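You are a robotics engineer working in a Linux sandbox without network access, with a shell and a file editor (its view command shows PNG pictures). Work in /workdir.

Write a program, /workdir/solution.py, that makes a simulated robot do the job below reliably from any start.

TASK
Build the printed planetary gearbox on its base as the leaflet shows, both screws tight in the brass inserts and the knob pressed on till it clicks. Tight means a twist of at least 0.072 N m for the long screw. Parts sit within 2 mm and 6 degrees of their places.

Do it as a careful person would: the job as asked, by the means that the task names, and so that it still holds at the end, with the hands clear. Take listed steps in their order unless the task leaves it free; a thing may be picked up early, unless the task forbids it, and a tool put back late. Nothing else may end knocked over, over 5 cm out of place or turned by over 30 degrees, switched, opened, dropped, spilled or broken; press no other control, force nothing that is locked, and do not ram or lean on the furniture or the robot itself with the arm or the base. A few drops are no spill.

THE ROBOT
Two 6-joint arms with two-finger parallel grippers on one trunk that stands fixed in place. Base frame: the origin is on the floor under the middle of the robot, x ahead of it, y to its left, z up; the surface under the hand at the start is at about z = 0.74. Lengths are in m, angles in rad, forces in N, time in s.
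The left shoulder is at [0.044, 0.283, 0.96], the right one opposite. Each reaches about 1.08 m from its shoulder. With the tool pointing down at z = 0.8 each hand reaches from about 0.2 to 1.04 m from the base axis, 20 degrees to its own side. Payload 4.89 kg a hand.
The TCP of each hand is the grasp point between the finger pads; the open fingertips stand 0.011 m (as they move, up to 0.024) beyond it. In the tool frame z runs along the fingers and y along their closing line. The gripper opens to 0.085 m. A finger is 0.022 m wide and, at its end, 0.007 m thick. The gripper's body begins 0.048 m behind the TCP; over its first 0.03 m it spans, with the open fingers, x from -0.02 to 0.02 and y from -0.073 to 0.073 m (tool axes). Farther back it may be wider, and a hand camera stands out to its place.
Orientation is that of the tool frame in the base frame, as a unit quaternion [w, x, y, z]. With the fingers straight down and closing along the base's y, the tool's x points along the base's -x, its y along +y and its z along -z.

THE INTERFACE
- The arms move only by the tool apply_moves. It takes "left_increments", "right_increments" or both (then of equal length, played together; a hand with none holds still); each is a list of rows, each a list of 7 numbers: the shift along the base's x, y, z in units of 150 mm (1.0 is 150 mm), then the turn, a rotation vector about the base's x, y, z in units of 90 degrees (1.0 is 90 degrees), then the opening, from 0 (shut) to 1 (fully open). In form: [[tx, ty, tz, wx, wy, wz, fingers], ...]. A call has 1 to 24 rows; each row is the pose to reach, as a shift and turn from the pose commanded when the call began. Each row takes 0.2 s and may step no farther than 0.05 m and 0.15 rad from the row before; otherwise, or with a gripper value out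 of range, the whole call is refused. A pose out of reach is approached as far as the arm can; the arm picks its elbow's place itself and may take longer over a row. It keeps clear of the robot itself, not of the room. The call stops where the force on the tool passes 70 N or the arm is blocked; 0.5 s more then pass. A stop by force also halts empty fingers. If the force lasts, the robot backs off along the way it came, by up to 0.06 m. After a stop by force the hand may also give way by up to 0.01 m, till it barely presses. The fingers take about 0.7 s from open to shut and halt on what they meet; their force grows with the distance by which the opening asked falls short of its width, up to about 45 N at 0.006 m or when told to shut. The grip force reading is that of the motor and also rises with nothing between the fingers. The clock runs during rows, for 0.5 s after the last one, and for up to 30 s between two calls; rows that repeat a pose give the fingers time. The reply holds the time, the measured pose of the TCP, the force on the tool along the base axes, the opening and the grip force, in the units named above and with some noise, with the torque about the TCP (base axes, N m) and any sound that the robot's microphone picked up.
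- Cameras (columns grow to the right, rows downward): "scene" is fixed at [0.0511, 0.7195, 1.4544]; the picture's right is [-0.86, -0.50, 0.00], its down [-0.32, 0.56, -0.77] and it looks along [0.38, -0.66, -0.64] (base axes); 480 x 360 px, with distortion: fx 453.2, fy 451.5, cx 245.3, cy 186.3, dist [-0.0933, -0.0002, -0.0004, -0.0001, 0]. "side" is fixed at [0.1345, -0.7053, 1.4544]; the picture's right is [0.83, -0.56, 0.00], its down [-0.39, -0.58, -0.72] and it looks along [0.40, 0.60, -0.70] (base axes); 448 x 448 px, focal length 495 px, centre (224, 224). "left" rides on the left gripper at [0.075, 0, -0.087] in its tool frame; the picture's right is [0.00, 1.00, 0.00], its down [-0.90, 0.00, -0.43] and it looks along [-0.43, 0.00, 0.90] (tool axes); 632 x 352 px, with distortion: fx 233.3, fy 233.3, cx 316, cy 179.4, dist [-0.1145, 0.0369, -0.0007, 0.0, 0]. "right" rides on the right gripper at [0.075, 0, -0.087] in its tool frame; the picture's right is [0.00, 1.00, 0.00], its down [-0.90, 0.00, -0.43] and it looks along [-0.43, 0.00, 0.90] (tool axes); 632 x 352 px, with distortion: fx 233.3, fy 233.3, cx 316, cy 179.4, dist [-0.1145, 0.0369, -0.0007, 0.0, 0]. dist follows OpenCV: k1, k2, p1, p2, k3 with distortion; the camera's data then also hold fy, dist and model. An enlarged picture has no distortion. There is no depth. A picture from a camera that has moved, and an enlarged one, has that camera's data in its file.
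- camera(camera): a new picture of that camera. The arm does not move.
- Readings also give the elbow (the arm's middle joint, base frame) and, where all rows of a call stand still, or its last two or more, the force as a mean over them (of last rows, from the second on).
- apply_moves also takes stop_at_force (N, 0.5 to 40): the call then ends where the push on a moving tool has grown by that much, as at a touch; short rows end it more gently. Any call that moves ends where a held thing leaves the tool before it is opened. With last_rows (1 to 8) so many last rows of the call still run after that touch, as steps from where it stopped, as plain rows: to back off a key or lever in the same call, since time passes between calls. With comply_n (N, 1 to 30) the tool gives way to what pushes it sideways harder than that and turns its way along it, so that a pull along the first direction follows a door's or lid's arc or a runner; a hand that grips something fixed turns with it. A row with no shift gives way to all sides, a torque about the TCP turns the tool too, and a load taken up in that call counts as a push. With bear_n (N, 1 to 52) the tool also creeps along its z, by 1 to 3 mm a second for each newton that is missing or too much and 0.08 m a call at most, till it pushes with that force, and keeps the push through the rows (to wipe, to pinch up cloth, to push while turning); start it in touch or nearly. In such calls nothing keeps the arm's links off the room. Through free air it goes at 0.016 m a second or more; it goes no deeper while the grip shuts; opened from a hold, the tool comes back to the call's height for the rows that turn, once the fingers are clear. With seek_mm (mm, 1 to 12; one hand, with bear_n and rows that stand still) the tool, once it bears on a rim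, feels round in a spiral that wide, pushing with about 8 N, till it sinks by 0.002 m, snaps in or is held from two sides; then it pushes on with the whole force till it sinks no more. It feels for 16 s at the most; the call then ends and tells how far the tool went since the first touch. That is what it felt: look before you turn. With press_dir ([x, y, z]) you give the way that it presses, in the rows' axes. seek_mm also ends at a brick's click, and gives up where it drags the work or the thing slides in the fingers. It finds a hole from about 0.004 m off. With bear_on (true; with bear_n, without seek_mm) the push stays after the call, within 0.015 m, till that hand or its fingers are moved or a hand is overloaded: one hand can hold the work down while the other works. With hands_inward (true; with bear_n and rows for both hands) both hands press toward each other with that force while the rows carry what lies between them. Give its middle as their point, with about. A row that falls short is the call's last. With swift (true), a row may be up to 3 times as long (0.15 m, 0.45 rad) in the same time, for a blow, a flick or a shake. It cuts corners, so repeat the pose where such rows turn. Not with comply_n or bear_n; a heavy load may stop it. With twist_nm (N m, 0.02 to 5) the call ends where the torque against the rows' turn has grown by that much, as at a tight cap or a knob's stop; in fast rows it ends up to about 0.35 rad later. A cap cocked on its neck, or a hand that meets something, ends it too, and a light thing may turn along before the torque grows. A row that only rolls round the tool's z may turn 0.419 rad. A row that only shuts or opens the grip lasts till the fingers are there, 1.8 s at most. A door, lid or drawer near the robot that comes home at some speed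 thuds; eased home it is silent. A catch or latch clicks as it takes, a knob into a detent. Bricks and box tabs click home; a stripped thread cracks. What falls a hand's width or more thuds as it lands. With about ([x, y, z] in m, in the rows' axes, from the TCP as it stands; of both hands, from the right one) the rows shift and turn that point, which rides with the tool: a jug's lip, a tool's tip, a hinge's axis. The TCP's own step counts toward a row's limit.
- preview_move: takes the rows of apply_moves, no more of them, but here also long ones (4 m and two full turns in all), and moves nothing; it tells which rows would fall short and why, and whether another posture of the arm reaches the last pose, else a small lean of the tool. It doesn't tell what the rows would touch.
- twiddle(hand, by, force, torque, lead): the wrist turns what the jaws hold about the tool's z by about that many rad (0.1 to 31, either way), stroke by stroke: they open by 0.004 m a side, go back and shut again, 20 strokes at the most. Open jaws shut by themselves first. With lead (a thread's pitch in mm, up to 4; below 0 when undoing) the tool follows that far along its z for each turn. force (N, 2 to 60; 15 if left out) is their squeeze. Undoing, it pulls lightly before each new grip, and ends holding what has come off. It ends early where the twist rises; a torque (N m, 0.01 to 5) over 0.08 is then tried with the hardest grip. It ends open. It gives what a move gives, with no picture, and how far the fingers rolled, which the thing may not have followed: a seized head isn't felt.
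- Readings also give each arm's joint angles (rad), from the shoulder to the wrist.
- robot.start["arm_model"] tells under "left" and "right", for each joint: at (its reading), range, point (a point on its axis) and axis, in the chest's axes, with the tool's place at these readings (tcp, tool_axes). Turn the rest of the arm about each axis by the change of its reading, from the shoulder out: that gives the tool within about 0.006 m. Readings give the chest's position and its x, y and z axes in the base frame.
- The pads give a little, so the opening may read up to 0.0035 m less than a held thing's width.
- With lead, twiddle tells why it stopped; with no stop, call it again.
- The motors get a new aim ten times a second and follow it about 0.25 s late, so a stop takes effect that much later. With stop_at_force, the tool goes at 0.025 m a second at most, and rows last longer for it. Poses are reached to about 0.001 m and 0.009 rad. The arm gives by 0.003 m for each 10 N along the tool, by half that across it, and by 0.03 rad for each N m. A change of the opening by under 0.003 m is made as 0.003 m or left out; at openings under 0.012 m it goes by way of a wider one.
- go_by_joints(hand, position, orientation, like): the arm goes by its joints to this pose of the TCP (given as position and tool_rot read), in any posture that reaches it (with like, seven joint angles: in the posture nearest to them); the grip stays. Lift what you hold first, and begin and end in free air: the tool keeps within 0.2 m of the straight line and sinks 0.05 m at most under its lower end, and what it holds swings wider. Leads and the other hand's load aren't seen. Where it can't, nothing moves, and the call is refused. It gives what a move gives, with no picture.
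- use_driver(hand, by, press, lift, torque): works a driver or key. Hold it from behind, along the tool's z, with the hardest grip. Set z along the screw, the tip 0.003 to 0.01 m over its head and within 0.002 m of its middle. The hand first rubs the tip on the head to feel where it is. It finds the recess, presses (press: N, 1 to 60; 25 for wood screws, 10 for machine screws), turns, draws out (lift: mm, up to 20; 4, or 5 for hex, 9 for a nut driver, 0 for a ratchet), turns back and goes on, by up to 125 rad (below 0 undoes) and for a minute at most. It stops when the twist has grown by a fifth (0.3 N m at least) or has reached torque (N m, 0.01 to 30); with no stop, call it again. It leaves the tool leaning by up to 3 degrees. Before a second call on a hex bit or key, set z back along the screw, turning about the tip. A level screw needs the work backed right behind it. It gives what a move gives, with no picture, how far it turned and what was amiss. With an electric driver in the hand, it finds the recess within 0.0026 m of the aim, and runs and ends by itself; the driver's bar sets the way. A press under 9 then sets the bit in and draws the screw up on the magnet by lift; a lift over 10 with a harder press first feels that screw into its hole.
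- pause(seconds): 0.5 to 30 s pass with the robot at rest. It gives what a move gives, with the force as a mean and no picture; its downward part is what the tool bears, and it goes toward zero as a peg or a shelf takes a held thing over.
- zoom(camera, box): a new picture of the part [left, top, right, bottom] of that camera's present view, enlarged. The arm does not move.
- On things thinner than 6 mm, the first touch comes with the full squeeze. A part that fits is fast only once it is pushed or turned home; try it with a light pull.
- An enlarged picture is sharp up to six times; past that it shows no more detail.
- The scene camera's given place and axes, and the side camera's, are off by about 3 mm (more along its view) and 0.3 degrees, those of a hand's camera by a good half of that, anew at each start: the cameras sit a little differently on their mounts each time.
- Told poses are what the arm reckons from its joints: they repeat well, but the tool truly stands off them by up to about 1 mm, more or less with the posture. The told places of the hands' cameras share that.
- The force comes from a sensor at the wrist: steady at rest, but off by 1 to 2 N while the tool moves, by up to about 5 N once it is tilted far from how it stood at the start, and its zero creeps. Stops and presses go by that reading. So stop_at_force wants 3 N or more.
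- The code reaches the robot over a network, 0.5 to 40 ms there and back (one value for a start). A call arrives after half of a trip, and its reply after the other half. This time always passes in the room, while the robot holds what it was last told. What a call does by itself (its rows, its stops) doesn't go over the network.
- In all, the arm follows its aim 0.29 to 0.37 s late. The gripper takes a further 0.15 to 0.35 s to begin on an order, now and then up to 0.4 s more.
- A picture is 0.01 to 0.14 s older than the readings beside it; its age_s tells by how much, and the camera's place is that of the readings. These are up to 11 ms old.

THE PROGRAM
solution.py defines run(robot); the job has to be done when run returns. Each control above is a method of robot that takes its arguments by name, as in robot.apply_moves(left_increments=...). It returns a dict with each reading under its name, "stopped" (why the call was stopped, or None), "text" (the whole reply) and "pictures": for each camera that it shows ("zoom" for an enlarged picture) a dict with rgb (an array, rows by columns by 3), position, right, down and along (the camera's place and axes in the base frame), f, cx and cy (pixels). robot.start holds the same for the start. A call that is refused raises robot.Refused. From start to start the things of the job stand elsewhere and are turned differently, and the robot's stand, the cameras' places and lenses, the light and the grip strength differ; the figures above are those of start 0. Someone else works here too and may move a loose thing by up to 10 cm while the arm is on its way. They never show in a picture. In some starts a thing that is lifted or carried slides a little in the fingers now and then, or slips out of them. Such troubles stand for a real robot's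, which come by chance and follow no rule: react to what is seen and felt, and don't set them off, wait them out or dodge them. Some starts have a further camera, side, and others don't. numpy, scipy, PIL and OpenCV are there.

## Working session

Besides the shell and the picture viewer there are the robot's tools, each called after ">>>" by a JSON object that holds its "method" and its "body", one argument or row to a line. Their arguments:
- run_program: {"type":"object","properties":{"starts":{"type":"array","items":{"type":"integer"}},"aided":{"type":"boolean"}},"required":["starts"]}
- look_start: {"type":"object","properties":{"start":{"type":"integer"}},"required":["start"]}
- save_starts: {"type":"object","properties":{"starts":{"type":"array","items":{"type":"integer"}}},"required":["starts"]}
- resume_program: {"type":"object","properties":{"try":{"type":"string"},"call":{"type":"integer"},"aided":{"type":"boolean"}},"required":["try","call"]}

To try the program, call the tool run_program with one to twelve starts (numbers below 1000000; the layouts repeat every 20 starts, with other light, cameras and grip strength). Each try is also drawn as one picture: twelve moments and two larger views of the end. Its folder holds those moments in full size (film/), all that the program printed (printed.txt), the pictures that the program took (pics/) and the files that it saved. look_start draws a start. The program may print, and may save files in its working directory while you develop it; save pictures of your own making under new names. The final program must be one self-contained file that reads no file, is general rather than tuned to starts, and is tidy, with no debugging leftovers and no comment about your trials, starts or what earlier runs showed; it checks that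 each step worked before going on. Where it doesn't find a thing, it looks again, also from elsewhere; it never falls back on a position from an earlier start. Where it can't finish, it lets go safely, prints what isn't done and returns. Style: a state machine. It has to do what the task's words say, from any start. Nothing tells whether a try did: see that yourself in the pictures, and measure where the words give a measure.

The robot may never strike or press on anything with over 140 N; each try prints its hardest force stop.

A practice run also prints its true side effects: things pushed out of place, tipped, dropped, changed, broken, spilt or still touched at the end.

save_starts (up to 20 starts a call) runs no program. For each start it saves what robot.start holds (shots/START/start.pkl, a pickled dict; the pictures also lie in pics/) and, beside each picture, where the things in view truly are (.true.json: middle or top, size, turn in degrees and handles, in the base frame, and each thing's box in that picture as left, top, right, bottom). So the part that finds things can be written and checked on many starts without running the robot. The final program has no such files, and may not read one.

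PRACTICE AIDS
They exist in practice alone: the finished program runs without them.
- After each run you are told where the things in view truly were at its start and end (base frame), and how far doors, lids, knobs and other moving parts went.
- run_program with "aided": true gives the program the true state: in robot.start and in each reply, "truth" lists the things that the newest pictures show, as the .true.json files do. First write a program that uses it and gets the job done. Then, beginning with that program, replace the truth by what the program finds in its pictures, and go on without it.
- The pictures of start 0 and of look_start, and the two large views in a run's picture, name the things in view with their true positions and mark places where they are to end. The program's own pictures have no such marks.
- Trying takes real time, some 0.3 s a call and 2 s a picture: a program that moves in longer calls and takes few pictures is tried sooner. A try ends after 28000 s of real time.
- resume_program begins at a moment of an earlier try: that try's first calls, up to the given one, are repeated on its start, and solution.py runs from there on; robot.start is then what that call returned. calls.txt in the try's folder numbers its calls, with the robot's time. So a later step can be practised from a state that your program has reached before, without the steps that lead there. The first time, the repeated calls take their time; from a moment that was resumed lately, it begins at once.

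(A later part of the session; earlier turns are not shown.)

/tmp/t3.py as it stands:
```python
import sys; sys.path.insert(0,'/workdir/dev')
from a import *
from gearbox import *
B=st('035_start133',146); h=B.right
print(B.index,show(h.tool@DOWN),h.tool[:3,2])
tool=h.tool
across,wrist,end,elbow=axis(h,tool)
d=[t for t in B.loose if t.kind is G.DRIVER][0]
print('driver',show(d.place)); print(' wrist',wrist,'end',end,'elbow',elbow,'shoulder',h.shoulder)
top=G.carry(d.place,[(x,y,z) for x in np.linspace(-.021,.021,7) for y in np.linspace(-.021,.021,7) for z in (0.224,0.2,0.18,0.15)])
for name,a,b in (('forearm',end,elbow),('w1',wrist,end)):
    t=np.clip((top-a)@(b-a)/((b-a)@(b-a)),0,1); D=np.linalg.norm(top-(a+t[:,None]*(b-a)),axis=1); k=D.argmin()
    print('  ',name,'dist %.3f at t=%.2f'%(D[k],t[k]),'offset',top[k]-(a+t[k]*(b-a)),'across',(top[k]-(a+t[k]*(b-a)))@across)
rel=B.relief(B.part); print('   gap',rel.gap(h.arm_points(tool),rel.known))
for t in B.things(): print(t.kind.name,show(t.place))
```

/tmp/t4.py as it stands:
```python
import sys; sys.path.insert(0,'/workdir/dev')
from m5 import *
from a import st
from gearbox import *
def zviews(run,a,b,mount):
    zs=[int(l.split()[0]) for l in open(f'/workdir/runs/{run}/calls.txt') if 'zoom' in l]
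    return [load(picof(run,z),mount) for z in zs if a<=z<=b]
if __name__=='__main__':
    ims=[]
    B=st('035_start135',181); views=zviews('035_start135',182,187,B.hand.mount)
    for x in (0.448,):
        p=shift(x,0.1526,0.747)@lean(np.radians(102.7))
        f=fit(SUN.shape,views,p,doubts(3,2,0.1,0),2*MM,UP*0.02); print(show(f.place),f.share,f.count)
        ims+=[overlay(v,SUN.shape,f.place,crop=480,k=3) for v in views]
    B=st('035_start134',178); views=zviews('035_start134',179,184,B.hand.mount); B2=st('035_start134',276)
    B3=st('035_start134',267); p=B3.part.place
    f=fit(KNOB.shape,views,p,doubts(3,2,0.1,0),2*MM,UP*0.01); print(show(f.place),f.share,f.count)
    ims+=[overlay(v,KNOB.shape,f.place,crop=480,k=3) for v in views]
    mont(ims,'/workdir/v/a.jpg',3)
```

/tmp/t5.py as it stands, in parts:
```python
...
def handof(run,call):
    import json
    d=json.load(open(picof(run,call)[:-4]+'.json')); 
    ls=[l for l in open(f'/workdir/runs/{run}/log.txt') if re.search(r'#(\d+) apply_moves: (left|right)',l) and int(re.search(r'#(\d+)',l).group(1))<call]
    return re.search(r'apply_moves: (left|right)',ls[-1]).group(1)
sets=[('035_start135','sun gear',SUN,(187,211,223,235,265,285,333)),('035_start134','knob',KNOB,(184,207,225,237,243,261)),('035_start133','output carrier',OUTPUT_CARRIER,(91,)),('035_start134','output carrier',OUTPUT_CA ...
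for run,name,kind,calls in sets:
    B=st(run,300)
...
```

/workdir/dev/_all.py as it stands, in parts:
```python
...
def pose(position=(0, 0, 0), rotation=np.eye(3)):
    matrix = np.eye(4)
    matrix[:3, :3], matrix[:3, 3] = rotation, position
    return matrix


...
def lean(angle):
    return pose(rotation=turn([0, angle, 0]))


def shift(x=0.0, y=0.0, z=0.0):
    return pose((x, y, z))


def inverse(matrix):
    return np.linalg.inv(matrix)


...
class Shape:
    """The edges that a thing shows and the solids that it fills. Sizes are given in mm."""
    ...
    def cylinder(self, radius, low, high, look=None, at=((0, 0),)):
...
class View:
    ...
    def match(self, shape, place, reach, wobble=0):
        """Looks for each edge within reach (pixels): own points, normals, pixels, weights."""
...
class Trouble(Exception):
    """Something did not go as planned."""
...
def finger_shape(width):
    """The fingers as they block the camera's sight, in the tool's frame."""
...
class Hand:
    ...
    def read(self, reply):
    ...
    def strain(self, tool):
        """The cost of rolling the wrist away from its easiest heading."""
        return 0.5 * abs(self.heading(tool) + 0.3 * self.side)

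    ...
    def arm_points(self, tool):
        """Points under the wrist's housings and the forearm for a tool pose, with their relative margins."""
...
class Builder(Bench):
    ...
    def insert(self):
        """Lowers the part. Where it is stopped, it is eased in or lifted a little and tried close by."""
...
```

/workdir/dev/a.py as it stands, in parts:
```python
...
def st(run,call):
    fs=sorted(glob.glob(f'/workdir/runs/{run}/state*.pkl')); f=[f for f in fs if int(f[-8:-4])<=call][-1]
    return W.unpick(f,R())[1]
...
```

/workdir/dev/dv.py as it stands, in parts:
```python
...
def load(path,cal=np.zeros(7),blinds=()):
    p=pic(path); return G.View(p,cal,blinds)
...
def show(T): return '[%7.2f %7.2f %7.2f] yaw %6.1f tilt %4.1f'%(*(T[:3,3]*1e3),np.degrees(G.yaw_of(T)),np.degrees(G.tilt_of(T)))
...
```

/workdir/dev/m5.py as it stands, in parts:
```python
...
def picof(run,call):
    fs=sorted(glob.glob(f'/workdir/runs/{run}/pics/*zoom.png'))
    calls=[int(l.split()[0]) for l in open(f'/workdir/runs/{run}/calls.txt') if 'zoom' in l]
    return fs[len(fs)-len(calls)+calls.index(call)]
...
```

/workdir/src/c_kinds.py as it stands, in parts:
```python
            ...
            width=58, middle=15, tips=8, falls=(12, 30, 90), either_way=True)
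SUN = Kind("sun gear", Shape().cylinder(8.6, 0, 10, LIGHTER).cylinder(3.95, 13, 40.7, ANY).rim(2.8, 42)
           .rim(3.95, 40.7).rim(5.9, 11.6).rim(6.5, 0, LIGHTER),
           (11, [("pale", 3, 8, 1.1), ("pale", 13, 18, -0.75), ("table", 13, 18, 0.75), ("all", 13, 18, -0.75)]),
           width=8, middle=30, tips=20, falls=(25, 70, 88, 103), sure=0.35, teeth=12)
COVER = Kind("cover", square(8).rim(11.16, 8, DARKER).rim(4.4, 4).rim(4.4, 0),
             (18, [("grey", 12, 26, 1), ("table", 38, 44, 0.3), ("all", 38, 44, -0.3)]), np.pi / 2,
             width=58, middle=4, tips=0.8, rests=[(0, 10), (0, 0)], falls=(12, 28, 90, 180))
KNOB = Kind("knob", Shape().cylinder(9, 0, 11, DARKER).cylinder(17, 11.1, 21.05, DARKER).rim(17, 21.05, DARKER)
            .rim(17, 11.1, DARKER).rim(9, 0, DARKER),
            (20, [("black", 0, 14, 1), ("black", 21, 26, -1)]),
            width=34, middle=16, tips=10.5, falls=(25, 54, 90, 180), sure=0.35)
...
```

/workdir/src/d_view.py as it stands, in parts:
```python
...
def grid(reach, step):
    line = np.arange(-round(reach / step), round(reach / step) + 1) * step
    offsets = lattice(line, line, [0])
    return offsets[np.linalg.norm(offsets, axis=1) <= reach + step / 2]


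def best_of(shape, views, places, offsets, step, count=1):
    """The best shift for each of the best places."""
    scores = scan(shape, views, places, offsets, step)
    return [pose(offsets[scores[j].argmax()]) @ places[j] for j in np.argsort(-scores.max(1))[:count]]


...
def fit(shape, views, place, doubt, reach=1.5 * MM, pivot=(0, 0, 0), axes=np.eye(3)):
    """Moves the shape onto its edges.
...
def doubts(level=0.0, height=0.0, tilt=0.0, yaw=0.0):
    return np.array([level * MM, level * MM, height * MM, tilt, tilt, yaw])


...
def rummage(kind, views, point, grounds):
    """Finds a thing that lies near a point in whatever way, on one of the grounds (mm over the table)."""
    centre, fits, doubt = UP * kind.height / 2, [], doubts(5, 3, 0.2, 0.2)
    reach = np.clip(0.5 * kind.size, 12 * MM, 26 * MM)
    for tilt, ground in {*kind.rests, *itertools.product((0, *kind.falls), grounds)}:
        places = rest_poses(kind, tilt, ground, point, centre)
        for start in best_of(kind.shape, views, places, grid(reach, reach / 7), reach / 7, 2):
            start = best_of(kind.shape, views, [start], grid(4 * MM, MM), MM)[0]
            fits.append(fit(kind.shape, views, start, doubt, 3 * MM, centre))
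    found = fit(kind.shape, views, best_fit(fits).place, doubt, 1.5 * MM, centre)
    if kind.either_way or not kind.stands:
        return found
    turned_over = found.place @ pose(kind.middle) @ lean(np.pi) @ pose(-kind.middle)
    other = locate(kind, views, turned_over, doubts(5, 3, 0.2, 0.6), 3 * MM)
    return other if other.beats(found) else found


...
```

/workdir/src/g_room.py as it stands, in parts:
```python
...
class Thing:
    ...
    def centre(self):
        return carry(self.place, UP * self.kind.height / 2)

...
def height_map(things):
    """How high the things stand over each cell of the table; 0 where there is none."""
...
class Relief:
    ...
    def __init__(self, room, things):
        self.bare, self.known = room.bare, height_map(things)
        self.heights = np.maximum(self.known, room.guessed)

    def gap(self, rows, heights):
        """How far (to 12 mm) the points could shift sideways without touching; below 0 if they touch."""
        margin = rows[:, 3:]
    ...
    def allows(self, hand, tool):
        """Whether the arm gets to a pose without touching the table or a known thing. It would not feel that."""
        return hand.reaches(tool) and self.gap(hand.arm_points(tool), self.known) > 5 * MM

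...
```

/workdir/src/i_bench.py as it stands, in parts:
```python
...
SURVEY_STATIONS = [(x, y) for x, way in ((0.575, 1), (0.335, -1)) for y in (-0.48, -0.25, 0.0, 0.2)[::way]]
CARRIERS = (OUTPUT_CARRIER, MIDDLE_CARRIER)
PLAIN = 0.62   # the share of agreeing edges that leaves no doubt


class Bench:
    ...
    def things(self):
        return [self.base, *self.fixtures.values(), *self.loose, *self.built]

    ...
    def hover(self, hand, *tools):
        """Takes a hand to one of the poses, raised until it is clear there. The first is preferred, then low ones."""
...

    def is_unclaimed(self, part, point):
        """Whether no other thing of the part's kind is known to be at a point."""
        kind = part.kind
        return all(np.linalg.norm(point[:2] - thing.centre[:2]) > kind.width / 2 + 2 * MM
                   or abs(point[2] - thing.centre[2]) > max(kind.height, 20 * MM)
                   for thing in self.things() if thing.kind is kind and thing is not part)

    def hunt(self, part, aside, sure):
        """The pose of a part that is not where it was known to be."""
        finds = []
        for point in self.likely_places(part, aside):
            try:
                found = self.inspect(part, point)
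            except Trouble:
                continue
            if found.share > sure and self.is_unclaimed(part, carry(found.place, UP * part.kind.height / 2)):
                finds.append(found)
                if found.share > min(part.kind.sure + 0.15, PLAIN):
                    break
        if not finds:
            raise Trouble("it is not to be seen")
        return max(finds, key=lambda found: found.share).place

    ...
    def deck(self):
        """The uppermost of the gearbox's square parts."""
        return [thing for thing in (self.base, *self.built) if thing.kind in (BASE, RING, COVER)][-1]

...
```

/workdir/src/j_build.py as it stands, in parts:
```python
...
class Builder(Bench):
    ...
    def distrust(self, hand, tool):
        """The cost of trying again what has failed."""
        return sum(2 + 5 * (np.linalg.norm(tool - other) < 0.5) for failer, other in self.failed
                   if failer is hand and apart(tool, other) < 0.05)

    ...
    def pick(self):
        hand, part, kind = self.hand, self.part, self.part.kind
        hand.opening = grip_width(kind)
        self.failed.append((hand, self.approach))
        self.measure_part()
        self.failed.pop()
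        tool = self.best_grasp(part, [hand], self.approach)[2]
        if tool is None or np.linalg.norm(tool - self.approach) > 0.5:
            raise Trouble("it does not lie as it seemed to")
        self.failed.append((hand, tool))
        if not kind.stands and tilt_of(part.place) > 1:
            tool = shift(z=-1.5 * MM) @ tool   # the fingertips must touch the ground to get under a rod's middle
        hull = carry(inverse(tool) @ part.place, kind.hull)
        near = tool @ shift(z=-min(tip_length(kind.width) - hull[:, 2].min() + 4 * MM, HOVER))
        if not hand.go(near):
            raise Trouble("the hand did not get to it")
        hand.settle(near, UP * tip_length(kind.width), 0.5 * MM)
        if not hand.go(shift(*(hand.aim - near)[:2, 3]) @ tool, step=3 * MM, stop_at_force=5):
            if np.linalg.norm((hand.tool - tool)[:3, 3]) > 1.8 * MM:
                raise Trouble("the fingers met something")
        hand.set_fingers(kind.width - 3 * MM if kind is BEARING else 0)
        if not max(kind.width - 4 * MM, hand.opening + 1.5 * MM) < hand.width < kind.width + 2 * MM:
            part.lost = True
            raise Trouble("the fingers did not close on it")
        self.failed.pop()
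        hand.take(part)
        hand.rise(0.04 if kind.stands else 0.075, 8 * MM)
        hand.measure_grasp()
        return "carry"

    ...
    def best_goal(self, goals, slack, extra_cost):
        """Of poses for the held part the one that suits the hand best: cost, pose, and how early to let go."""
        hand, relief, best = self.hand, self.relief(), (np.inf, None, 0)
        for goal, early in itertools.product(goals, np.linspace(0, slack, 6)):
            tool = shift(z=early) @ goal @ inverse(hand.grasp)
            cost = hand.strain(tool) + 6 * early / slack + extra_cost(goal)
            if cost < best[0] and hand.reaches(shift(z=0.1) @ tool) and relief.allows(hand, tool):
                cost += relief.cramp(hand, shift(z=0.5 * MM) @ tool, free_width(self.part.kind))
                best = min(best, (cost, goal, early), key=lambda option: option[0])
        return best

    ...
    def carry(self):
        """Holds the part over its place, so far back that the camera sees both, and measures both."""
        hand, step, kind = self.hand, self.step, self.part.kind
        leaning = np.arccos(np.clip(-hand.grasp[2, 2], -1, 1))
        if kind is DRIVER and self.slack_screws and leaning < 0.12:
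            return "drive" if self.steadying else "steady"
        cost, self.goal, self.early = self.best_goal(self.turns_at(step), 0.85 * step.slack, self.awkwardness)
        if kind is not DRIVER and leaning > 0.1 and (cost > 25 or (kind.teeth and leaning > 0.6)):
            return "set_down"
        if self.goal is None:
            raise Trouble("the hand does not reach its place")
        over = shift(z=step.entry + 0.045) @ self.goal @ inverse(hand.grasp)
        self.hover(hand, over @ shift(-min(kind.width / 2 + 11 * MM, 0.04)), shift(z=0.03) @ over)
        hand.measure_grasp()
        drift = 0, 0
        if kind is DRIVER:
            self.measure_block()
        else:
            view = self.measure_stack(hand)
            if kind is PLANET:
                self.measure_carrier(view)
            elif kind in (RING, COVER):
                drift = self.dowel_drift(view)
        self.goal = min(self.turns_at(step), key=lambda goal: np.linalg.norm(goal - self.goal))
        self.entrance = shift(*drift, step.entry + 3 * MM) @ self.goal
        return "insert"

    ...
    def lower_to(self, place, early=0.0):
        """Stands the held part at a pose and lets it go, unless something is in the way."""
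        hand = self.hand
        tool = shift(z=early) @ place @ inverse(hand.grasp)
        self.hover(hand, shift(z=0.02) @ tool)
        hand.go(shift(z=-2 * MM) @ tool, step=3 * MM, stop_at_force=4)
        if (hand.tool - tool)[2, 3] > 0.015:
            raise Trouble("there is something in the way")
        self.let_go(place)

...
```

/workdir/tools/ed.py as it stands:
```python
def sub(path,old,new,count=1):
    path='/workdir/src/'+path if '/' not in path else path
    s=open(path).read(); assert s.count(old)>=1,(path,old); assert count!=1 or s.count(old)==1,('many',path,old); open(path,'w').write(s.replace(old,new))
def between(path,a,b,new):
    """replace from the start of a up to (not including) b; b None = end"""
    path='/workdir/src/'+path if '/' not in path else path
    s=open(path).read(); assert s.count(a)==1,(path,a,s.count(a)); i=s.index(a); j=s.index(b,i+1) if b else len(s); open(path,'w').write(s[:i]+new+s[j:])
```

View /workdir/v/a.jpg

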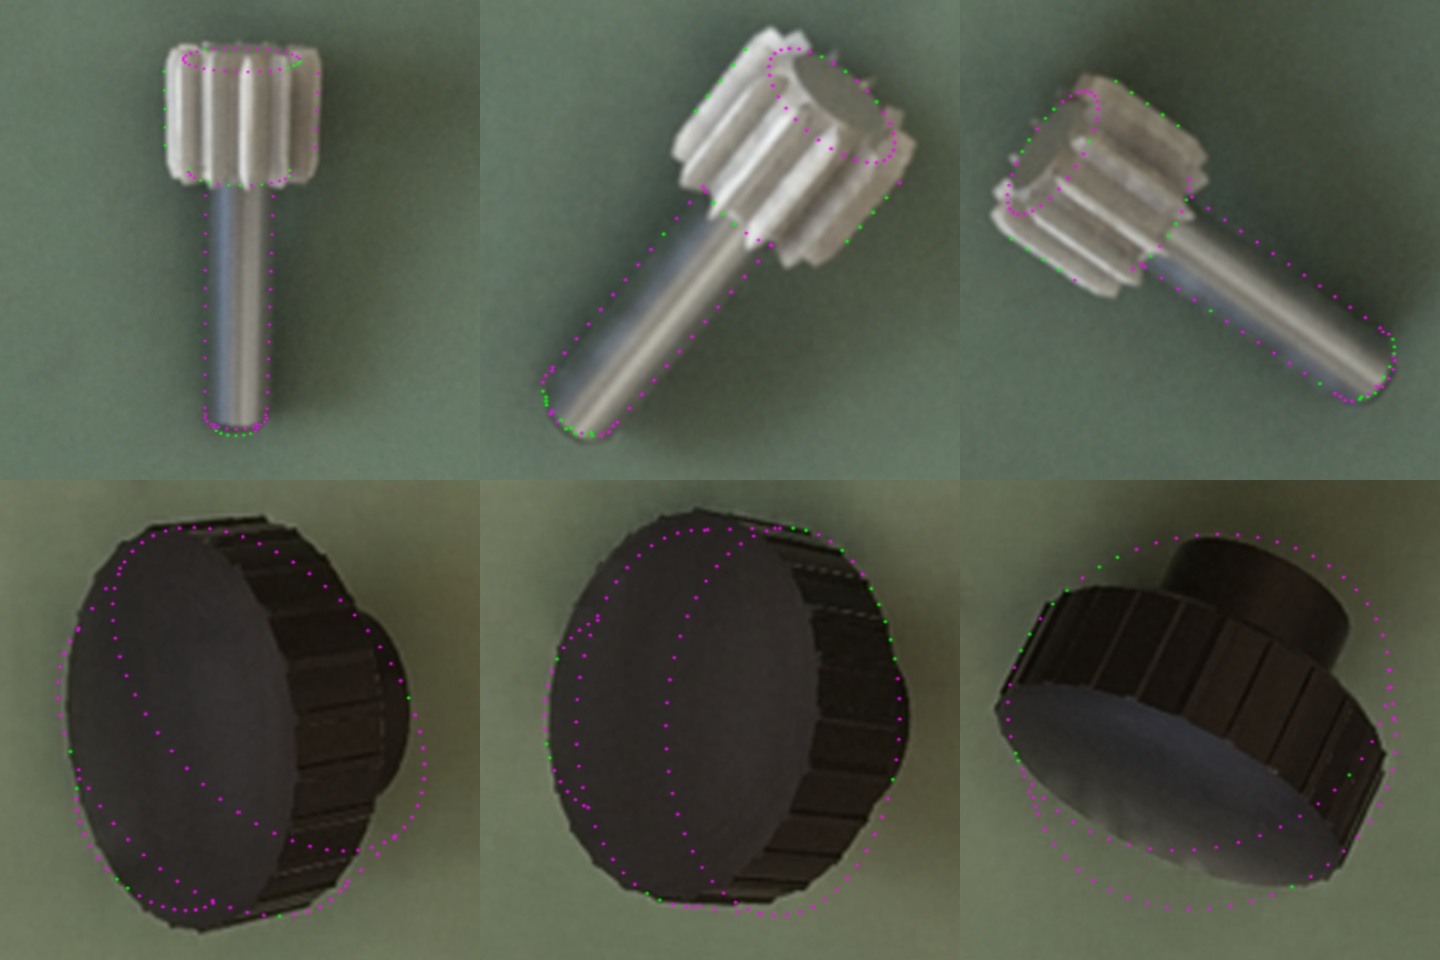

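```bash
cd /workdir; python3 - <<'E'
import sys; sys.path.insert(0,'tools')
from ed import *
sub('src/d_view.py','''        for start in best_of(kind.shape, views, places, grid(reach, reach / 7), reach / 7, 2):
            start = best_of(kind.shape, views, [start], grid(4 * MM, MM), MM)[0]
            fits.append(fit(kind.shape, views, start, doubt, 3 * MM, centre))
''','''        places = best_of(kind.shape, views, places, grid(reach, reach / 7), reach / 7, 24)
        fits += [fit(kind.shape, views, start, doubt, 3 * MM, centre)
                 for start in best_of(kind.shape, views, places, grid(4 * MM, MM), MM, 2)]
''')
E
cat > /tmp/t7.py <<'E'
import sys; sys.path.insert(0,'/tmp')
from t4 import *
B=st('035_start135',181)
from t5 import handof
V=[zviews('035_start135',c-5,c,getattr(B,handof('035_start135',c)).mount) for c in (187,211,235,333,428)]
def shaft(): return Shape().cylinder(3.95, 13, 40.7, ANY).rim(2.8, 42).rim(3.95, 40.7).rim(5.9, 11.6)
p=shift(0.4475,0.154,0.7495)@lean(np.radians(103))
for name,sh in (('orig',shaft().cylinder(8.6,0,10)),('sides',shaft().cylinder(8.6,0,10,LIGHTER)),('sides8.8',shaft().cylinder(8.8,0,10,LIGHTER)),('sides 0-12',shaft().cylinder(8.6,0,11.5,LIGHTER)),
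   ('5.9',shaft().cylinder(8.6,0,10,LIGHTER).rim(5.9,0)),('5.5',shaft().cylinder(8.6,0,10,LIGHTER).rim(5.5,0)),('5.0',shaft().cylinder(8.6,0,10,LIGHTER).rim(5.0,0)),('5.5 -0.5',shaft().cylinder(8.6,0,10,LIGHTER).rim(5.5,-0.5)),('5.0 -0.5',shaft().cylinder(8.6,0,10,LIGHTER).rim(5.0,-0.5))):
    fs=[fit(sh,v,p,doubts(3,2,.1,.1),2*MM,UP*0.02) for v in V]
    print('%-10s'%name,['%.2f'%f.share for f in fs],show(fs[0].place))
E
sed -i 's/^for run,name,kind,calls in sets:/for run,name,kind,calls in (sets if __name__=="__main__" else []):/' /tmp/t5.py; python3 /tmp/t7.py; python3 /tmp/t5.py
```

```text
orig       ['0.24', '0.25', '0.28', '0.29', '0.25'] [ 447.92  153.82  748.35] yaw   -1.2 tilt 103.7
sides      ['0.31', '0.28', '0.33', '0.31', '0.33'] [ 447.56  153.99  750.33] yaw   -0.0 tilt 103.3
sides8.8   ['0.27', '0.25', '0.27', '0.29', '0.33'] [ 447.56  154.17  750.43] yaw   -0.5 tilt 103.4
sides 0-12 ['0.30', '0.35', '0.33', '0.34', '0.31'] [ 446.79  153.91  750.26] yaw    1.0 tilt 101.8
5.9        ['0.31', '0.33', '0.27', '0.24', '0.29'] [ 447.47  153.97  750.11] yaw    0.1 tilt 102.8
5.5        ['0.28', '0.31', '0.28', '0.23', '0.34'] [ 447.49  153.98  750.28] yaw   -0.1 tilt 103.5
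5.0        ['0.26', '0.34', '0.25', '0.24', '0.33'] [ 447.49  153.99  750.41] yaw   -0.3 tilt 103.7
5.5 -0.5   ['0.31', '0.30', '0.31', '0.30', '0.30'] [ 447.53  154.07  750.25] yaw   -0.7 tilt 103.3
5.0 -0.5   ['0.29', '0.33', '0.33', '0.28', '0.32'] [ 447.49  154.09  750.55] yaw   -1.3 tilt 104.1
035_start135 sun gear 187 [0.4595 0.154 ] was 99 0.27 -> [ 447.51  154.12  750.48] yaw   -1.7 tilt 104.0 0.26 302 2s
035_start135 sun gear 211 [0.4527 0.1494] was 98 0.29 -> [ 447.48  153.84  750.54] yaw    2.4 tilt 104.1 0.25 295 2s
035_start135 sun gear 223 [ 0.3911 -0.3855] was 86 0.20 -> [ 388.15 -362.99  778.02] yaw -105.9 tilt 23.0 0.19 278 2s
035_start135 sun gear 235 [0.481  0.1535] was 104 0.31 -> [ 447.40  154.01  751.70] yaw    2.2 tilt 106.0 0.27 313 2s
035_start135 sun gear 265 [ 0.413  -0.1781] was 147 0.44 -> [ 403.49 -192.87  741.26] yaw    0.0 tilt  2.3 0.17 252 2s
035_start135 sun gear 285 [ 0.4239 -0.1718] was 92 0.25 -> [ 439.97 -161.34  738.67] yaw    0.0 tilt  2.0 0.22 252 2s
035_start135 sun gear 333 [0.481  0.1535] was 106 0.34 -> [ 447.27  154.30  750.97] yaw   -1.7 tilt 105.7 0.26 315 2s
035_start134 knob 184 [ 0.676  -0.1302] was 47 0.23 -> [ 681.34 -107.51  746.67] yaw  -79.9 tilt 53.5 0.49 336 2s
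035_start134 knob 207 [ 0.6819 -0.12  ] was 6 0.24 -> [ 681.01 -107.60  747.13] yaw  -79.5 tilt 53.3 0.52 340 2s
035_start134 knob 225 [ 0.679 -0.118] was 167 0.21 -> [ 681.06 -107.57  747.40] yaw  -79.9 tilt 53.5 0.51 340 2s
035_start134 knob 237 [ 0.691 -0.106] was 53 0.30 -> [ 681.07 -107.49  747.29] yaw  -89.7 tilt 53.6 0.50 347 2s
035_start134 knob 243 [ 0.6805 -0.1345] was 11 0.23 -> [ 681.02 -107.65  747.36] yaw  -85.0 tilt 53.7 0.53 332 2s
035_start134 knob 261 [0.4016 0.0595] was 3 0.08 -> [ 388.73   61.56  779.02] yaw    0.1 tilt  4.3 0.10 238 2s
035_start133 output carrier 91 [0.412  0.2046] was 175 0.20 -> [ 407.92  238.08  742.04] yaw  -71.9 tilt 44.5 0.71 572 15s
035_start134 output carrier 99 [ 0.4706 -0.035 ] was 172 0.17 -> [ 469.62  -40.56  770.24] yaw -132.1 tilt 133.3 0.72 331 15s
035_start135 output carrier 96 [0.5278 0.0608] was 166 0.09 -> [ 533.10   37.54  769.92] yaw  -82.8 tilt 133.8 0.56 343 15s
035_start130 cover 182 [0.449 0.134] was 179 0.59 -> [ 450.58  149.65  748.12] yaw  122.8 tilt 179.1 0.59 453 9s
035_start130 cover 442 [ 0.564  -0.0454] was 179 0.59 -> [ 576.87  -66.10  747.74] yaw -140.8 tilt 179.3 0.58 441 9s
```

```bash
cd /workdir; python3 - <<'E'
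import sys; sys.path.insert(0,'tools')
from ed import *
sub('src/c_kinds.py','''Shape().cylinder(8.6, 0, 10, LIGHTER).cylinder(3.95, 13, 40.7, ANY).rim(2.8, 42)
           .rim(3.95, 40.7).rim(5.9, 11.6).rim(6.5, 0, LIGHTER),''','''Shape().cylinder(8.6, 0, 11.5, LIGHTER).cylinder(3.95, 13, 40.7, ANY).rim(2.8, 42)
           .rim(3.95, 40.7).rim(5.9, 11.6),''')
sub('src/c_kinds.py','falls=(25, 70, 88, 103), sure=0.35','falls=(25, 70, 88, 103), sure=0.3')
sub('src/c_kinds.py','falls=(12, 28, 90, 180))','falls=(12, 28, 90, 180), sure=0.4)')
E
cat > /tmp/t8.py <<'E'
import sys; sys.path.insert(0,'/tmp')
from t4 import *
from t5 import handof
import re
OLD={SUN:Shape().cylinder(8.6, 0, 10).cylinder(3.95, 13, 40.7, ANY).rim(2.8, 42).rim(3.95, 40.7).rim(5.9, 11.6),
 KNOB:Shape().cylinder(9, 0, 11).cylinder(17, 11.1, 21.05, DARKER).rim(17, 21.05, DARKER).rim(17, 11.1, DARKER)}
for run in sorted(glob.glob('/workdir/runs/030_*')+glob.glob('/workdir/runs/029_start10[0-3]')):
    run=run.split('/')[-1]; cur=''; mounts={}; row=[]
    for l in open(f'/workdir/runs/{run}/log.txt'):
        if l.startswith('=='): cur=l
        m=re.match(r'\s+mount (\w+) \[(.*?)\]',l)
        if m: mounts[m.group(1)]=np.array(m.group(2).split(),float)*1e-3
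        m=re.match(r'\s+(measure_part|grasp)\s+#(\d+) \[(.*?)\].*share (\S+)',l)
        kind=SUN if 'sun gear' in cur else KNOB if 'the knob' in cur else None
        if m and kind:
            call=int(m.group(2)); v=load(picof(run,call),mounts[handof(run,call)])
            p=pose(np.array(m.group(3).split(),float)*1e-3)
            if m.group(1)=='grasp': v.blinds=[(finger_shape(kind.width),v.told@inverse(CAMERA_SEAT))]
            a,b=(fit(sh,[v],p,doubts(.5,.5,.01),1.2*MM,kind.middle) for sh in (OLD[kind],kind.shape))
            row.append('%s%s %.2f>%.2f d%.2f'%(kind.name[0],m.group(1)[0],a.share,b.share,1e3*np.linalg.norm((a.place-b.place)[:3,3])))
    print(run[-3:],' | '.join(row[1:4]+row[5:]))
E
python3 /tmp/t8.py
```

```text
Traceback (most recent call last):
  File "/tmp/t8.py", line 16, in <module>
    call=int(m.group(2)); v=load(picof(run,call),mounts[handof(run,call)])
                                                        ~~~~~~^^^^^^^^^^
  File "/tmp/t5.py", line 17, in handof
    return re.search(r'apply_moves: (left|right)',ls[-1]).group(1)
                                                  ~~^^^^
IndexError: list index out of range
```

```bash
cd /workdir; python3 - <<'E'
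s=open('/tmp/t8.py').read()
s=s.replace("mounts[handof(run,call)]","mounts[hand]").replace("        if l.startswith('=='): cur=l\n","        if l.startswith('=='): cur=l\n        if l.startswith('    plan '): hand=l.split()[1]\n")
open('/tmp/t8.py','w').write(s)
E
python3 /tmp/t8.py
```

```text
100 sg 0.79>0.79 d0.00 | sg 0.73>0.73 d0.01 | km 0.58>0.58 d0.00 | kg 0.66>0.66 d0.00
101 sg 0.60>0.60 d0.00 | sg 0.63>0.63 d0.00 | km 0.52>0.52 d0.00 | kg 0.69>0.69 d0.00
102 sg 0.73>0.66 d0.14 | sg 0.68>0.58 d0.15 | km 0.66>0.66 d0.00 | kg 0.65>0.65 d0.00
103 sg 0.79>0.77 d0.03 | sg 0.75>0.69 d0.04 | km 0.55>0.55 d0.00 | kg 0.62>0.62 d0.00
108 sm 0.68>0.71 d0.02 | sg 0.80>0.80 d0.06 | sg 0.79>0.74 d0.09 | km 0.53>0.53 d0.00 | kg 0.67>0.67 d0.00 | kg 0.65>0.65 d0.00
109 sm 0.66>0.61 d0.06 | sg 0.78>0.76 d0.03 | sg 0.78>0.76 d0.09 | km 0.62>0.62 d0.00 | kg 0.64>0.64 d0.00 | kg 0.62>0.62 d0.00
110 sm 0.65>0.61 d0.01 | sg 0.83>0.78 d0.02 | sg 0.70>0.68 d0.02 | km 0.69>0.69 d0.00 | kg 0.66>0.66 d0.00 | kg 0.66>0.66 d0.00
111 sm 0.47>0.47 d0.00 | sm 0.54>0.54 d0.00 | sg 0.58>0.58 d0.00 | km 0.57>0.57 d0.00 | km 0.57>0.57 d0.00 | kg 0.68>0.68 d0.00 | kg 0.64>0.64 d0.00
112 sm 0.59>0.59 d0.00 | sg 0.63>0.63 d0.00 | sg 0.68>0.68 d0.00 | km 0.63>0.63 d0.00 | kg 0.57>0.57 d0.00 | kg 0.61>0.61 d0.00
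113 sm 0.52>0.52 d0.00 | sg 0.59>0.51 d0.25 | sg 0.60>0.53 d0.06 | km 0.61>0.61 d0.00 | kg 0.63>0.63 d0.00 | kg 0.68>0.68 d0.00
114 sm 0.52>0.52 d0.19 | sm 0.53>0.52 d0.19 | sg 0.83>0.79 d0.08 | km 0.61>0.61 d0.00 | km 0.64>0.64 d0.00 | kg 0.62>0.62 d0.00 | kg 0.62>0.62 d0.00
115 sm 0.76>0.69 d0.23 | sg 0.83>0.81 d0.11 | sg 0.77>0.75 d0.08 | km 0.55>0.55 d0.00 | kg 0.62>0.62 d0.00 | kg 0.67>0.67 d0.00
```

```bash
cd /workdir; python3 - <<'E'
import sys; sys.path.insert(0,'tools')
from ed import *
sub('src/i_bench.py','''CARRIERS = (OUTPUT_CARRIER, MIDDLE_CARRIER)
''','''CARRIERS = (OUTPUT_CARRIER, MIDDLE_CARRIER)
SQUARES = (BASE, RING, COVER)
''')
between('src/i_bench.py','    def is_unclaimed(self, part, point):','    def hunt(','''    def is_unclaimed(self, part, point):
        """Whether the part may have its centre at a point: no other thing that could be taken for it is there."""
        kind = part.kind
        lookalikes = next((family for family in (CARRIERS, SQUARES) if kind in family), ())
        for thing in self.things():
            if thing is part or np.linalg.norm(point[:2] - thing.centre[:2]) > kind.width / 2 + 2 * MM:
                continue
            above = point[2] - thing.centre[2]
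            if thing.kind is kind and abs(above) <= max(kind.height, 20 * MM):
                return False
            if thing.kind in lookalikes and abs(above + (kind.height - thing.kind.height) / 2) < 4 * MM:
                return False
        return True

''')
sub('src/i_bench.py','if thing.kind in (BASE, RING, COVER)][-1]','if thing.kind in SQUARES][-1]')
sub('src/g_room.py','''        self.heights = np.maximum(self.known, room.guessed)
''','''        self.heights = np.maximum(self.known, room.guessed)
        rods = height_map([thing for thing in things if 0 < thing.kind.width < 10 * MM])
        self.padded = np.maximum(self.known, cv2.dilate(rods, np.ones((25, 25))))   # for the arm's sparse points
''')
sub('src/g_room.py','self.gap(hand.arm_points(tool), self.known) > 5 * MM','self.gap(hand.arm_points(tool), self.padded) > 5 * MM')
sub('src/j_build.py','cost = hand.strain(tool) + 6 * early / slack + extra_cost(goal)','cost = hand.strain(tool) + 6 * early / slack + extra_cost(goal) + self.distrust(hand, tool)')
sub('src/j_build.py','''        self.hover(hand, shift(z=0.02) @ tool)
        hand.go(shift(z=-2 * MM) @ tool, step=3 * MM, stop_at_force=4)
        if (hand.tool - tool)[2, 3] > 0.015:
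            raise Trouble("there is something in the way")
''','''        self.failed.append((hand, tool))
        self.hover(hand, shift(z=0.02) @ tool)
        hand.go(shift(z=-2 * MM) @ tool, step=3 * MM, stop_at_force=4)
        if (hand.tool - tool)[2, 3] > 0.015:
            raise Trouble("there is something in the way")
        self.failed.pop()
''')
sub('src/j_build.py','''        if kind is not DRIVER and leaning > 0.1 and (cost > 25 or (kind.teeth and leaning > 0.6)):
''','''        is_askew = leaning > 0.6 and (kind.teeth or kind.period)   # the camera could not guide it in
        if kind is not DRIVER and leaning > 0.1 and (cost > 25 or is_askew):
''')
E
sed -n '/def is_unclaimed/,/def hunt/p' src/i_bench.py; python3 /tmp/t3.py | grep gap; cat dev/fakeall.sh; sed -n 1,200p dev/fake.py
```

```text
    def is_unclaimed(self, part, point):
        """Whether the part may have its centre at a point: no other thing that could be taken for it is there."""
        kind = part.kind
        lookalikes = next((family for family in (CARRIERS, SQUARES) if kind in family), ())
        for thing in self.things():
            if thing is part or np.linalg.norm(point[:2] - thing.centre[:2]) > kind.width / 2 + 2 * MM:
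                continue
            above = point[2] - thing.centre[2]
            if thing.kind is kind and abs(above) <= max(kind.height, 20 * MM):
                return False
            if thing.kind in lookalikes and abs(above + (kind.height - thing.kind.height) / 2) < 4 * MM:
                return False
        return True

    def hunt(self, part, aside, sure):
   gap 0.012
#!/bin/bash
cd /workdir
printf "%s\n" 022_start40 022_start41 022_start42 022_start43 022_start44 022_start45 018_start6 018_start7 022_start48 023_start69 023_start70 022_start51 023_start72 023_start73 023_start74 023_start75 023_start76 023_start77 023_start78 023_start79 | xargs -P2 -I{} sh -c "python3 dev/fake.py {} $1 2>&1 | tail -1 | sed 's/^/{} /'"
"""kinematic stand-in for the robot: real survey pictures, every later fit returns its prior"""
import sys,os,glob,pickle,time; sys.path.insert(0,'/workdir/dev')
run=sys.argv[1]; os.makedirs('/tmp/fake/'+run,exist_ok=True)
import dv; from dv import G,np,pic,show
import wrap as W
from scipy.spatial.transform import Rotation
os.chdir('/tmp/fake/'+run)
N=int(run.split('start')[-1])
class Refused(Exception): pass
class Fake:
    Refused=Refused
    def __init__(s):
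        s.start=pickle.load(open('/workdir/shots/%d/start.pkl'%(N%20),'rb')); s.T={}; s.w={}; s.t=0; s.k=0
        s.pics=sorted(glob.glob('/workdir/runs/%s/pics/*_zoom.png'%run))[:8]; s.seat={}
        for h in ('left','right'):
            w,x,y,z=s.start[h+'_tool_rot']; s.T[h]=G.pose(s.start[h+'_position'],Rotation.from_quat([x,y,z,w]).as_matrix()); s.w[h]=0.085
            s.seat[h]=G.CAMERA_SEAT
    def reply(s):
        r={'t':s.t,'stopped':None,'text':''}
        for h,T in s.T.items():
            x,y,z,w=Rotation.from_matrix(T[:3,:3]).as_quat(); r.update({h+'_tool_rot':[w,x,y,z],h+'_position':T[:3,3].copy(),h+'_width':s.w[h],h+'_force':[0,0,0],h+'_torque':[0,0,0]})
        return r
    def apply_moves(s,left_increments=None,right_increments=None,**o):
        h='left' if left_increments else 'right'; rows=np.array(left_increments or right_increments); assert 1<=len(rows)<=24
        prev=np.zeros(3),np.eye(3)
        for r in rows:
            cur=r[:3]*0.15,G.turn(r[3:6]*np.pi/2)
            if np.linalg.norm(cur[0]-prev[0])>0.05 or np.linalg.norm(G.turn_vector(cur[1]@prev[1].T))>0.15 or not 0<=r[6]<=1: raise Refused('row too long')
            prev=cur
        T=s.T[h]; s.T[h]=G.pose(T[:3,3]+cur[0],cur[1]@T[:3,:3]); s.t+=0.2*len(rows)+0.5; s.w[h]=rows[-1,6]*0.085
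        B=s.B
        if B.steadying and h=='left' and o.get('stop_at_force')==5: s.T[h][2,3]+=0.005
        if B.part is not None and B.hand.name==h and s.w[h]<B.part.kind.width and (B.hand.load or np.linalg.norm(B.part.middle-s.T[h][:3,3])<0.04): s.w[h]=B.part.kind.width-0.001
        if h=='right' and B.steadying and o.get('bear_n')==13: return dict(s.reply(),heard='click')
        return s.reply()
    def use_driver(s,**k): return dict(s.reply(),stopped='the twist has grown')
    def pause(s,**k): return s.reply()
    def zoom(s,camera,box):
        r=s.reply(); s.k+=1
        if s.k<=8: p=pic(s.pics[s.k-1])
        else:
            C=s.T[camera]@s.seat[camera]; z=632/(box[2]-box[0]); f=233.3*z
            p=dict(position=C[:3,3],right=C[:3,0],down=C[:3,1],along=C[:3,2],f=f,cx=(316-box[0])*z,cy=(179-box[1])*z,rgb=np.zeros((352,632,3),np.uint8))
            if s.k==9: stub()
        r['pictures']={'zoom':p}; return r
def stub():
    real=G.fit
    G.fit=lambda shape,views,place,*a,**k:real(shape,views,place,*a,**k) if views[0].rgb.any() else G.Fit(place,0.9,100); G.locate=lambda kind,views,place,*a,**k:G.Fit(place,0.9,100)
    G.fit_held=lambda kind,views,tool,grasp:(G.Fit(tool@grasp,0.9,100),False)
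    G.to_tooth=lambda k,v,p:p; G.calibrate=lambda v,sh,p:(np.zeros(7),p)
    G.rummage=lambda kind,v,pt,g:G.Fit(G.shift(*pt[:2],0.74),0.9,100)
F=Fake()
YAW={0:100,1:100,2:107,3:100,4:65,5:66,6:90,7:90,8:90,9:90,10:76,11:94,12:94,13:56,14:90,15:77,16:92,17:115,18:85,19:89}
def find_driver(self,survey):
    spot=survey.spots(G.DRIVER,1)[0][0]; p=G.shift(*spot[:2],0.74)@G.spin(np.radians(YAW[N%20])); self.fixtures[G.BLOCK]=G.Thing(G.BLOCK,p); return p
G.Bench.find_driver=find_driver
old=[f for f in sorted(glob.glob('state*.pkl')) if f!='state0000.pkl'][:1] if len(sys.argv)<3 else []
for f in glob.glob('state*.pkl'):
    if f not in old: os.remove(f)
def hook(B,state):
    F.B=B
    if old:
        F.k=99; stub()
        for h in (B.left,B.right): F.T[h.name]=h.tool; F.w[h.name]=h.width
W.main(F,hook=hook,resume=os.path.abspath(old[0]) if old else None)
```

```bash
cd /workdir; sed -i 's/np.ones((25, 25))))   # for the arm/np.ones((45, 45))))   # for the arm/' src/g_room.py; sed -i 's/rel.known))/rel.padded))/' /tmp/t3.py; python3 /tmp/t3.py | grep gap; for r in /tmp/fake/*; do grep -h "plan " $r/log.txt > /tmp/plan_$(basename $r).txt; done; ls /tmp/fake | wc -l; (time timeout 570 dev/fakeall.sh) 2>&1 | tail -24
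```

```text
   gap -0.001
28
022_start41 END index 1 calls 65 real 1 cpu 1 mem 230 AttributeError("'Thing' object has no attribute 'has_fallen'")
022_start40 END index 1 calls 65 real 2 cpu 2 mem 230 AttributeError("'Thing' object has no attribute 'has_fallen'")
022_start42 END index 1 calls 65 real 2 cpu 1 mem 230 AttributeError("'Thing' object has no attribute 'has_fallen'")
022_start44 END index 20 calls 490 real 14 cpu 13 mem 230 
022_start45 END index 1 calls 65 real 1 cpu 1 mem 231 AttributeError("'Thing' object has no attribute 'has_fallen'")
018_start6 END index 1 calls 65 real 2 cpu 1 mem 230 AttributeError("'Thing' object has no attribute 'has_fallen'")
022_start43 END index 20 calls 505 real 20 cpu 19 mem 250 
018_start7 END index 1 calls 65 real 1 cpu 1 mem 230 AttributeError("'Thing' object has no attribute 'has_fallen'")
023_start69 END index 1 calls 64 real 1 cpu 1 mem 230 AttributeError("'Thing' object has no attribute 'has_fallen'")
023_start70 END index 1 calls 65 real 1 cpu 1 mem 230 AttributeError("'Thing' object has no attribute 'has_fallen'")
022_start51 END index 1 calls 65 real 1 cpu 1 mem 231 AttributeError("'Thing' object has no attribute 'has_fallen'")
022_start48 END index 20 calls 492 real 14 cpu 14 mem 231 
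023_start73 END index 1 calls 65 real 1 cpu 1 mem 230 AttributeError("'Thing' object has no attribute 'has_fallen'")
023_start74 END index 1 calls 65 real 1 cpu 1 mem 231 AttributeError("'Thing' object has no attribute 'has_fallen'")
023_start75 END index 1 calls 64 real 1 cpu 1 mem 230 AttributeError("'Thing' object has no attribute 'has_fallen'")
023_start76 END index 1 calls 65 real 1 cpu 1 mem 230 AttributeError("'Thing' object has no attribute 'has_fallen'")
023_start72 END index 20 calls 491 real 16 cpu 15 mem 230 
023_start77 END index 1 calls 65 real 1 cpu 1 mem 231 AttributeError("'Thing' object has no attribute 'has_fallen'")
023_start78 END index 1 calls 65 real 1 cpu 1 mem 230 AttributeError("'Thing' object has no attribute 'has_fallen'")
023_start79 END index 1 calls 65 real 2 cpu 1 mem 231 AttributeError("'Thing' object has no attribute 'has_fallen'")

real	0m51.202s
user	1m34.331s
sys	0m4.466s
```

```bash
cd /workdir; rm -rf /tmp/srcA; cp -r src /tmp/srcA; (SRC=/tmp/srcA dev/fakeall.sh fresh > /tmp/fakeall.txt 2>&1 &) ; awk 'length>120{print FILENAME": "FNR": "length": "$0}' src/*.py; python3 -m pyflakes --version 2>&1 | head -1
```

```text
src/d_view.py: 219: 121:     moved = loosely([held, *(pose(slides[i]) @ held for i in (10, 14)), *best_of(kind.shape, views, [held], slides, MM)])
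src/f_hand.py: 182: 123:         if np.linalg.norm(error[:3, 3]) > 1.5 * (MM + GIVE * force) or np.linalg.norm(error[:3, :3]) > 0.025 + force / 100:
src/i_bench.py: 106: 123:             block = locate(BLOCK, views, shift(z=TABLE - driver.place[2, 3]) @ upright(driver.place), doubts(5, 0, 0, 0.8))
src/i_bench.py: 136: 124:         self.loose += [Thing(BEARING, self.fixtures[BOARD].place @ shift(x * MM, y * MM, 13 * MM)) for x, y in BEARING_PEGS]
src/i_bench.py: 172: 122:         return max(rummage(kind, views, target, []), find_rod(kind, views, relief, target), key=lambda found: found.share)
src/j_build.py: 105: 124:         part.place = self.find_driver(self.take_survey(aside)) if part.kind is DRIVER else self.hunt(part, aside, self.sure)
src/j_build.py: 175: 128:             found = locate(kind, views, part.place, doubts(5, 0.7 + 1.3 * is_tilted, 0.3, 0.1 * bool(kind.period or is_tilted)))
src/j_build.py: 341: 121:                 aim = shift(radius * np.cos(angle), radius * np.sin(angle)) @ self.turned(home, np.sin(2 * attempt) / 70)
src/j_build.py: 356: 121:         """Pushes the part home with the fingertips. A bearing that rests on its pocket's rim is stirred by its shaft."""
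python3.13: No module named pyflakes
```

```bash
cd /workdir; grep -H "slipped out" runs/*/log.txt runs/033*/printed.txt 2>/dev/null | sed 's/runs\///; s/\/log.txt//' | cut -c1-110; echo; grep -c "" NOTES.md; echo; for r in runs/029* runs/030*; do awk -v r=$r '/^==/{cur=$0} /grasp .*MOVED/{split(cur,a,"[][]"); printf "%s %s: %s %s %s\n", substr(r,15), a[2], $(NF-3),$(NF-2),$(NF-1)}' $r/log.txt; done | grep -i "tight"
```

```text
022_start41:planet 2 of stage 1: it slipped out of the fingers
022_start42:the bearing in the base: it slipped out of the fingers
022_start44:planet 1 of stage 1: it slipped out of the fingers
022_start44:the screws tightened and the driver back in its block: it slipped out of the fingers
023_start73:planet 2 of stage 1: it slipped out of the fingers
023_start74:planet 3 of stage 1: it slipped out of the fingers
023_start74:dowel 1: it slipped out of the fingers
028_start80:dowel 1: it slipped out of the fingers
028_start81:the bearing in the base: it slipped out of the fingers
028_start81:the output carrier: it slipped out of the fingers
028_start82:dowel 1: it slipped out of the fingers
028_start82:dowel 2: it slipped out of the fingers
028_start83:the bearing in the base: it slipped out of the fingers
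028_start83:the output carrier: it slipped out of the fingers
028_start84:the bearing in the base: it slipped out of the fingers
028_start84:the output carrier: it slipped out of the fingers
028_start85:dowel 1: it slipped out of the fingers
028_start85:dowel 2: it slipped out of the fingers
028_start86:the bearing in the base: it slipped out of the fingers
028_start86:the output carrier: it slipped out of the fingers
028_start87:dowel 1: it slipped out of the fingers
028_start87:dowel 2: it slipped out of the fingers
029_start105:the bearing in the base: it slipped out of the fingers
030_start110:planet 1 of stage 2: it slipped out of the fingers
030_start110:the bearing in the cover: it slipped out of the fingers
030_start114:the cover: it slipped out of the fingers
030_start114:the cover: it slipped out of the fingers
030_start115:planet 1 of stage 1: it slipped out of the fingers
030_start115:dowel 2: it slipped out of the fingers
035_start130:dowel 1: it slipped out of the fingers
035_start130:dowel 1: it slipped out of the fingers

22

100 the screws tightened and the driver back in its block: 0.81 0.06 -3.05
101 the screws tightened and the driver back in its block: 1.02 -0.06 -2.63
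102 the screws tightened and the driver back in its block: 0.48 -0.03 -3.22
103 the screws tightened and the driver back in its block: 0.77 0.29 -0.57
106 the screws tightened and the driver back in its block: 1.12 -0.02 -0.64
107 the screws tightened and the driver back in its block: 0.57 -0.04 1.21
108 the screws tightened and the driver back in its block: 0.65 0.03 -2.56
108 the screws tightened and the driver back in its block: 0.09 -0.13 5.23
111 the screws tightened and the driver back in its block: 0.93 0.48 -0.85
112 the screws tightened and the driver back in its block: 0.66 -0.02 -3.30
113 the screws tightened and the driver back in its block: 1.04 -0.07 -1.69
114 the screws tightened and the driver back in its block: 0.49 -0.13 -0.70
115 the screws tightened and the driver back in its block: 0.65 0.18 -2.36
115 the screws tightened and the driver back in its block: -0.08 -0.06 2.79
```

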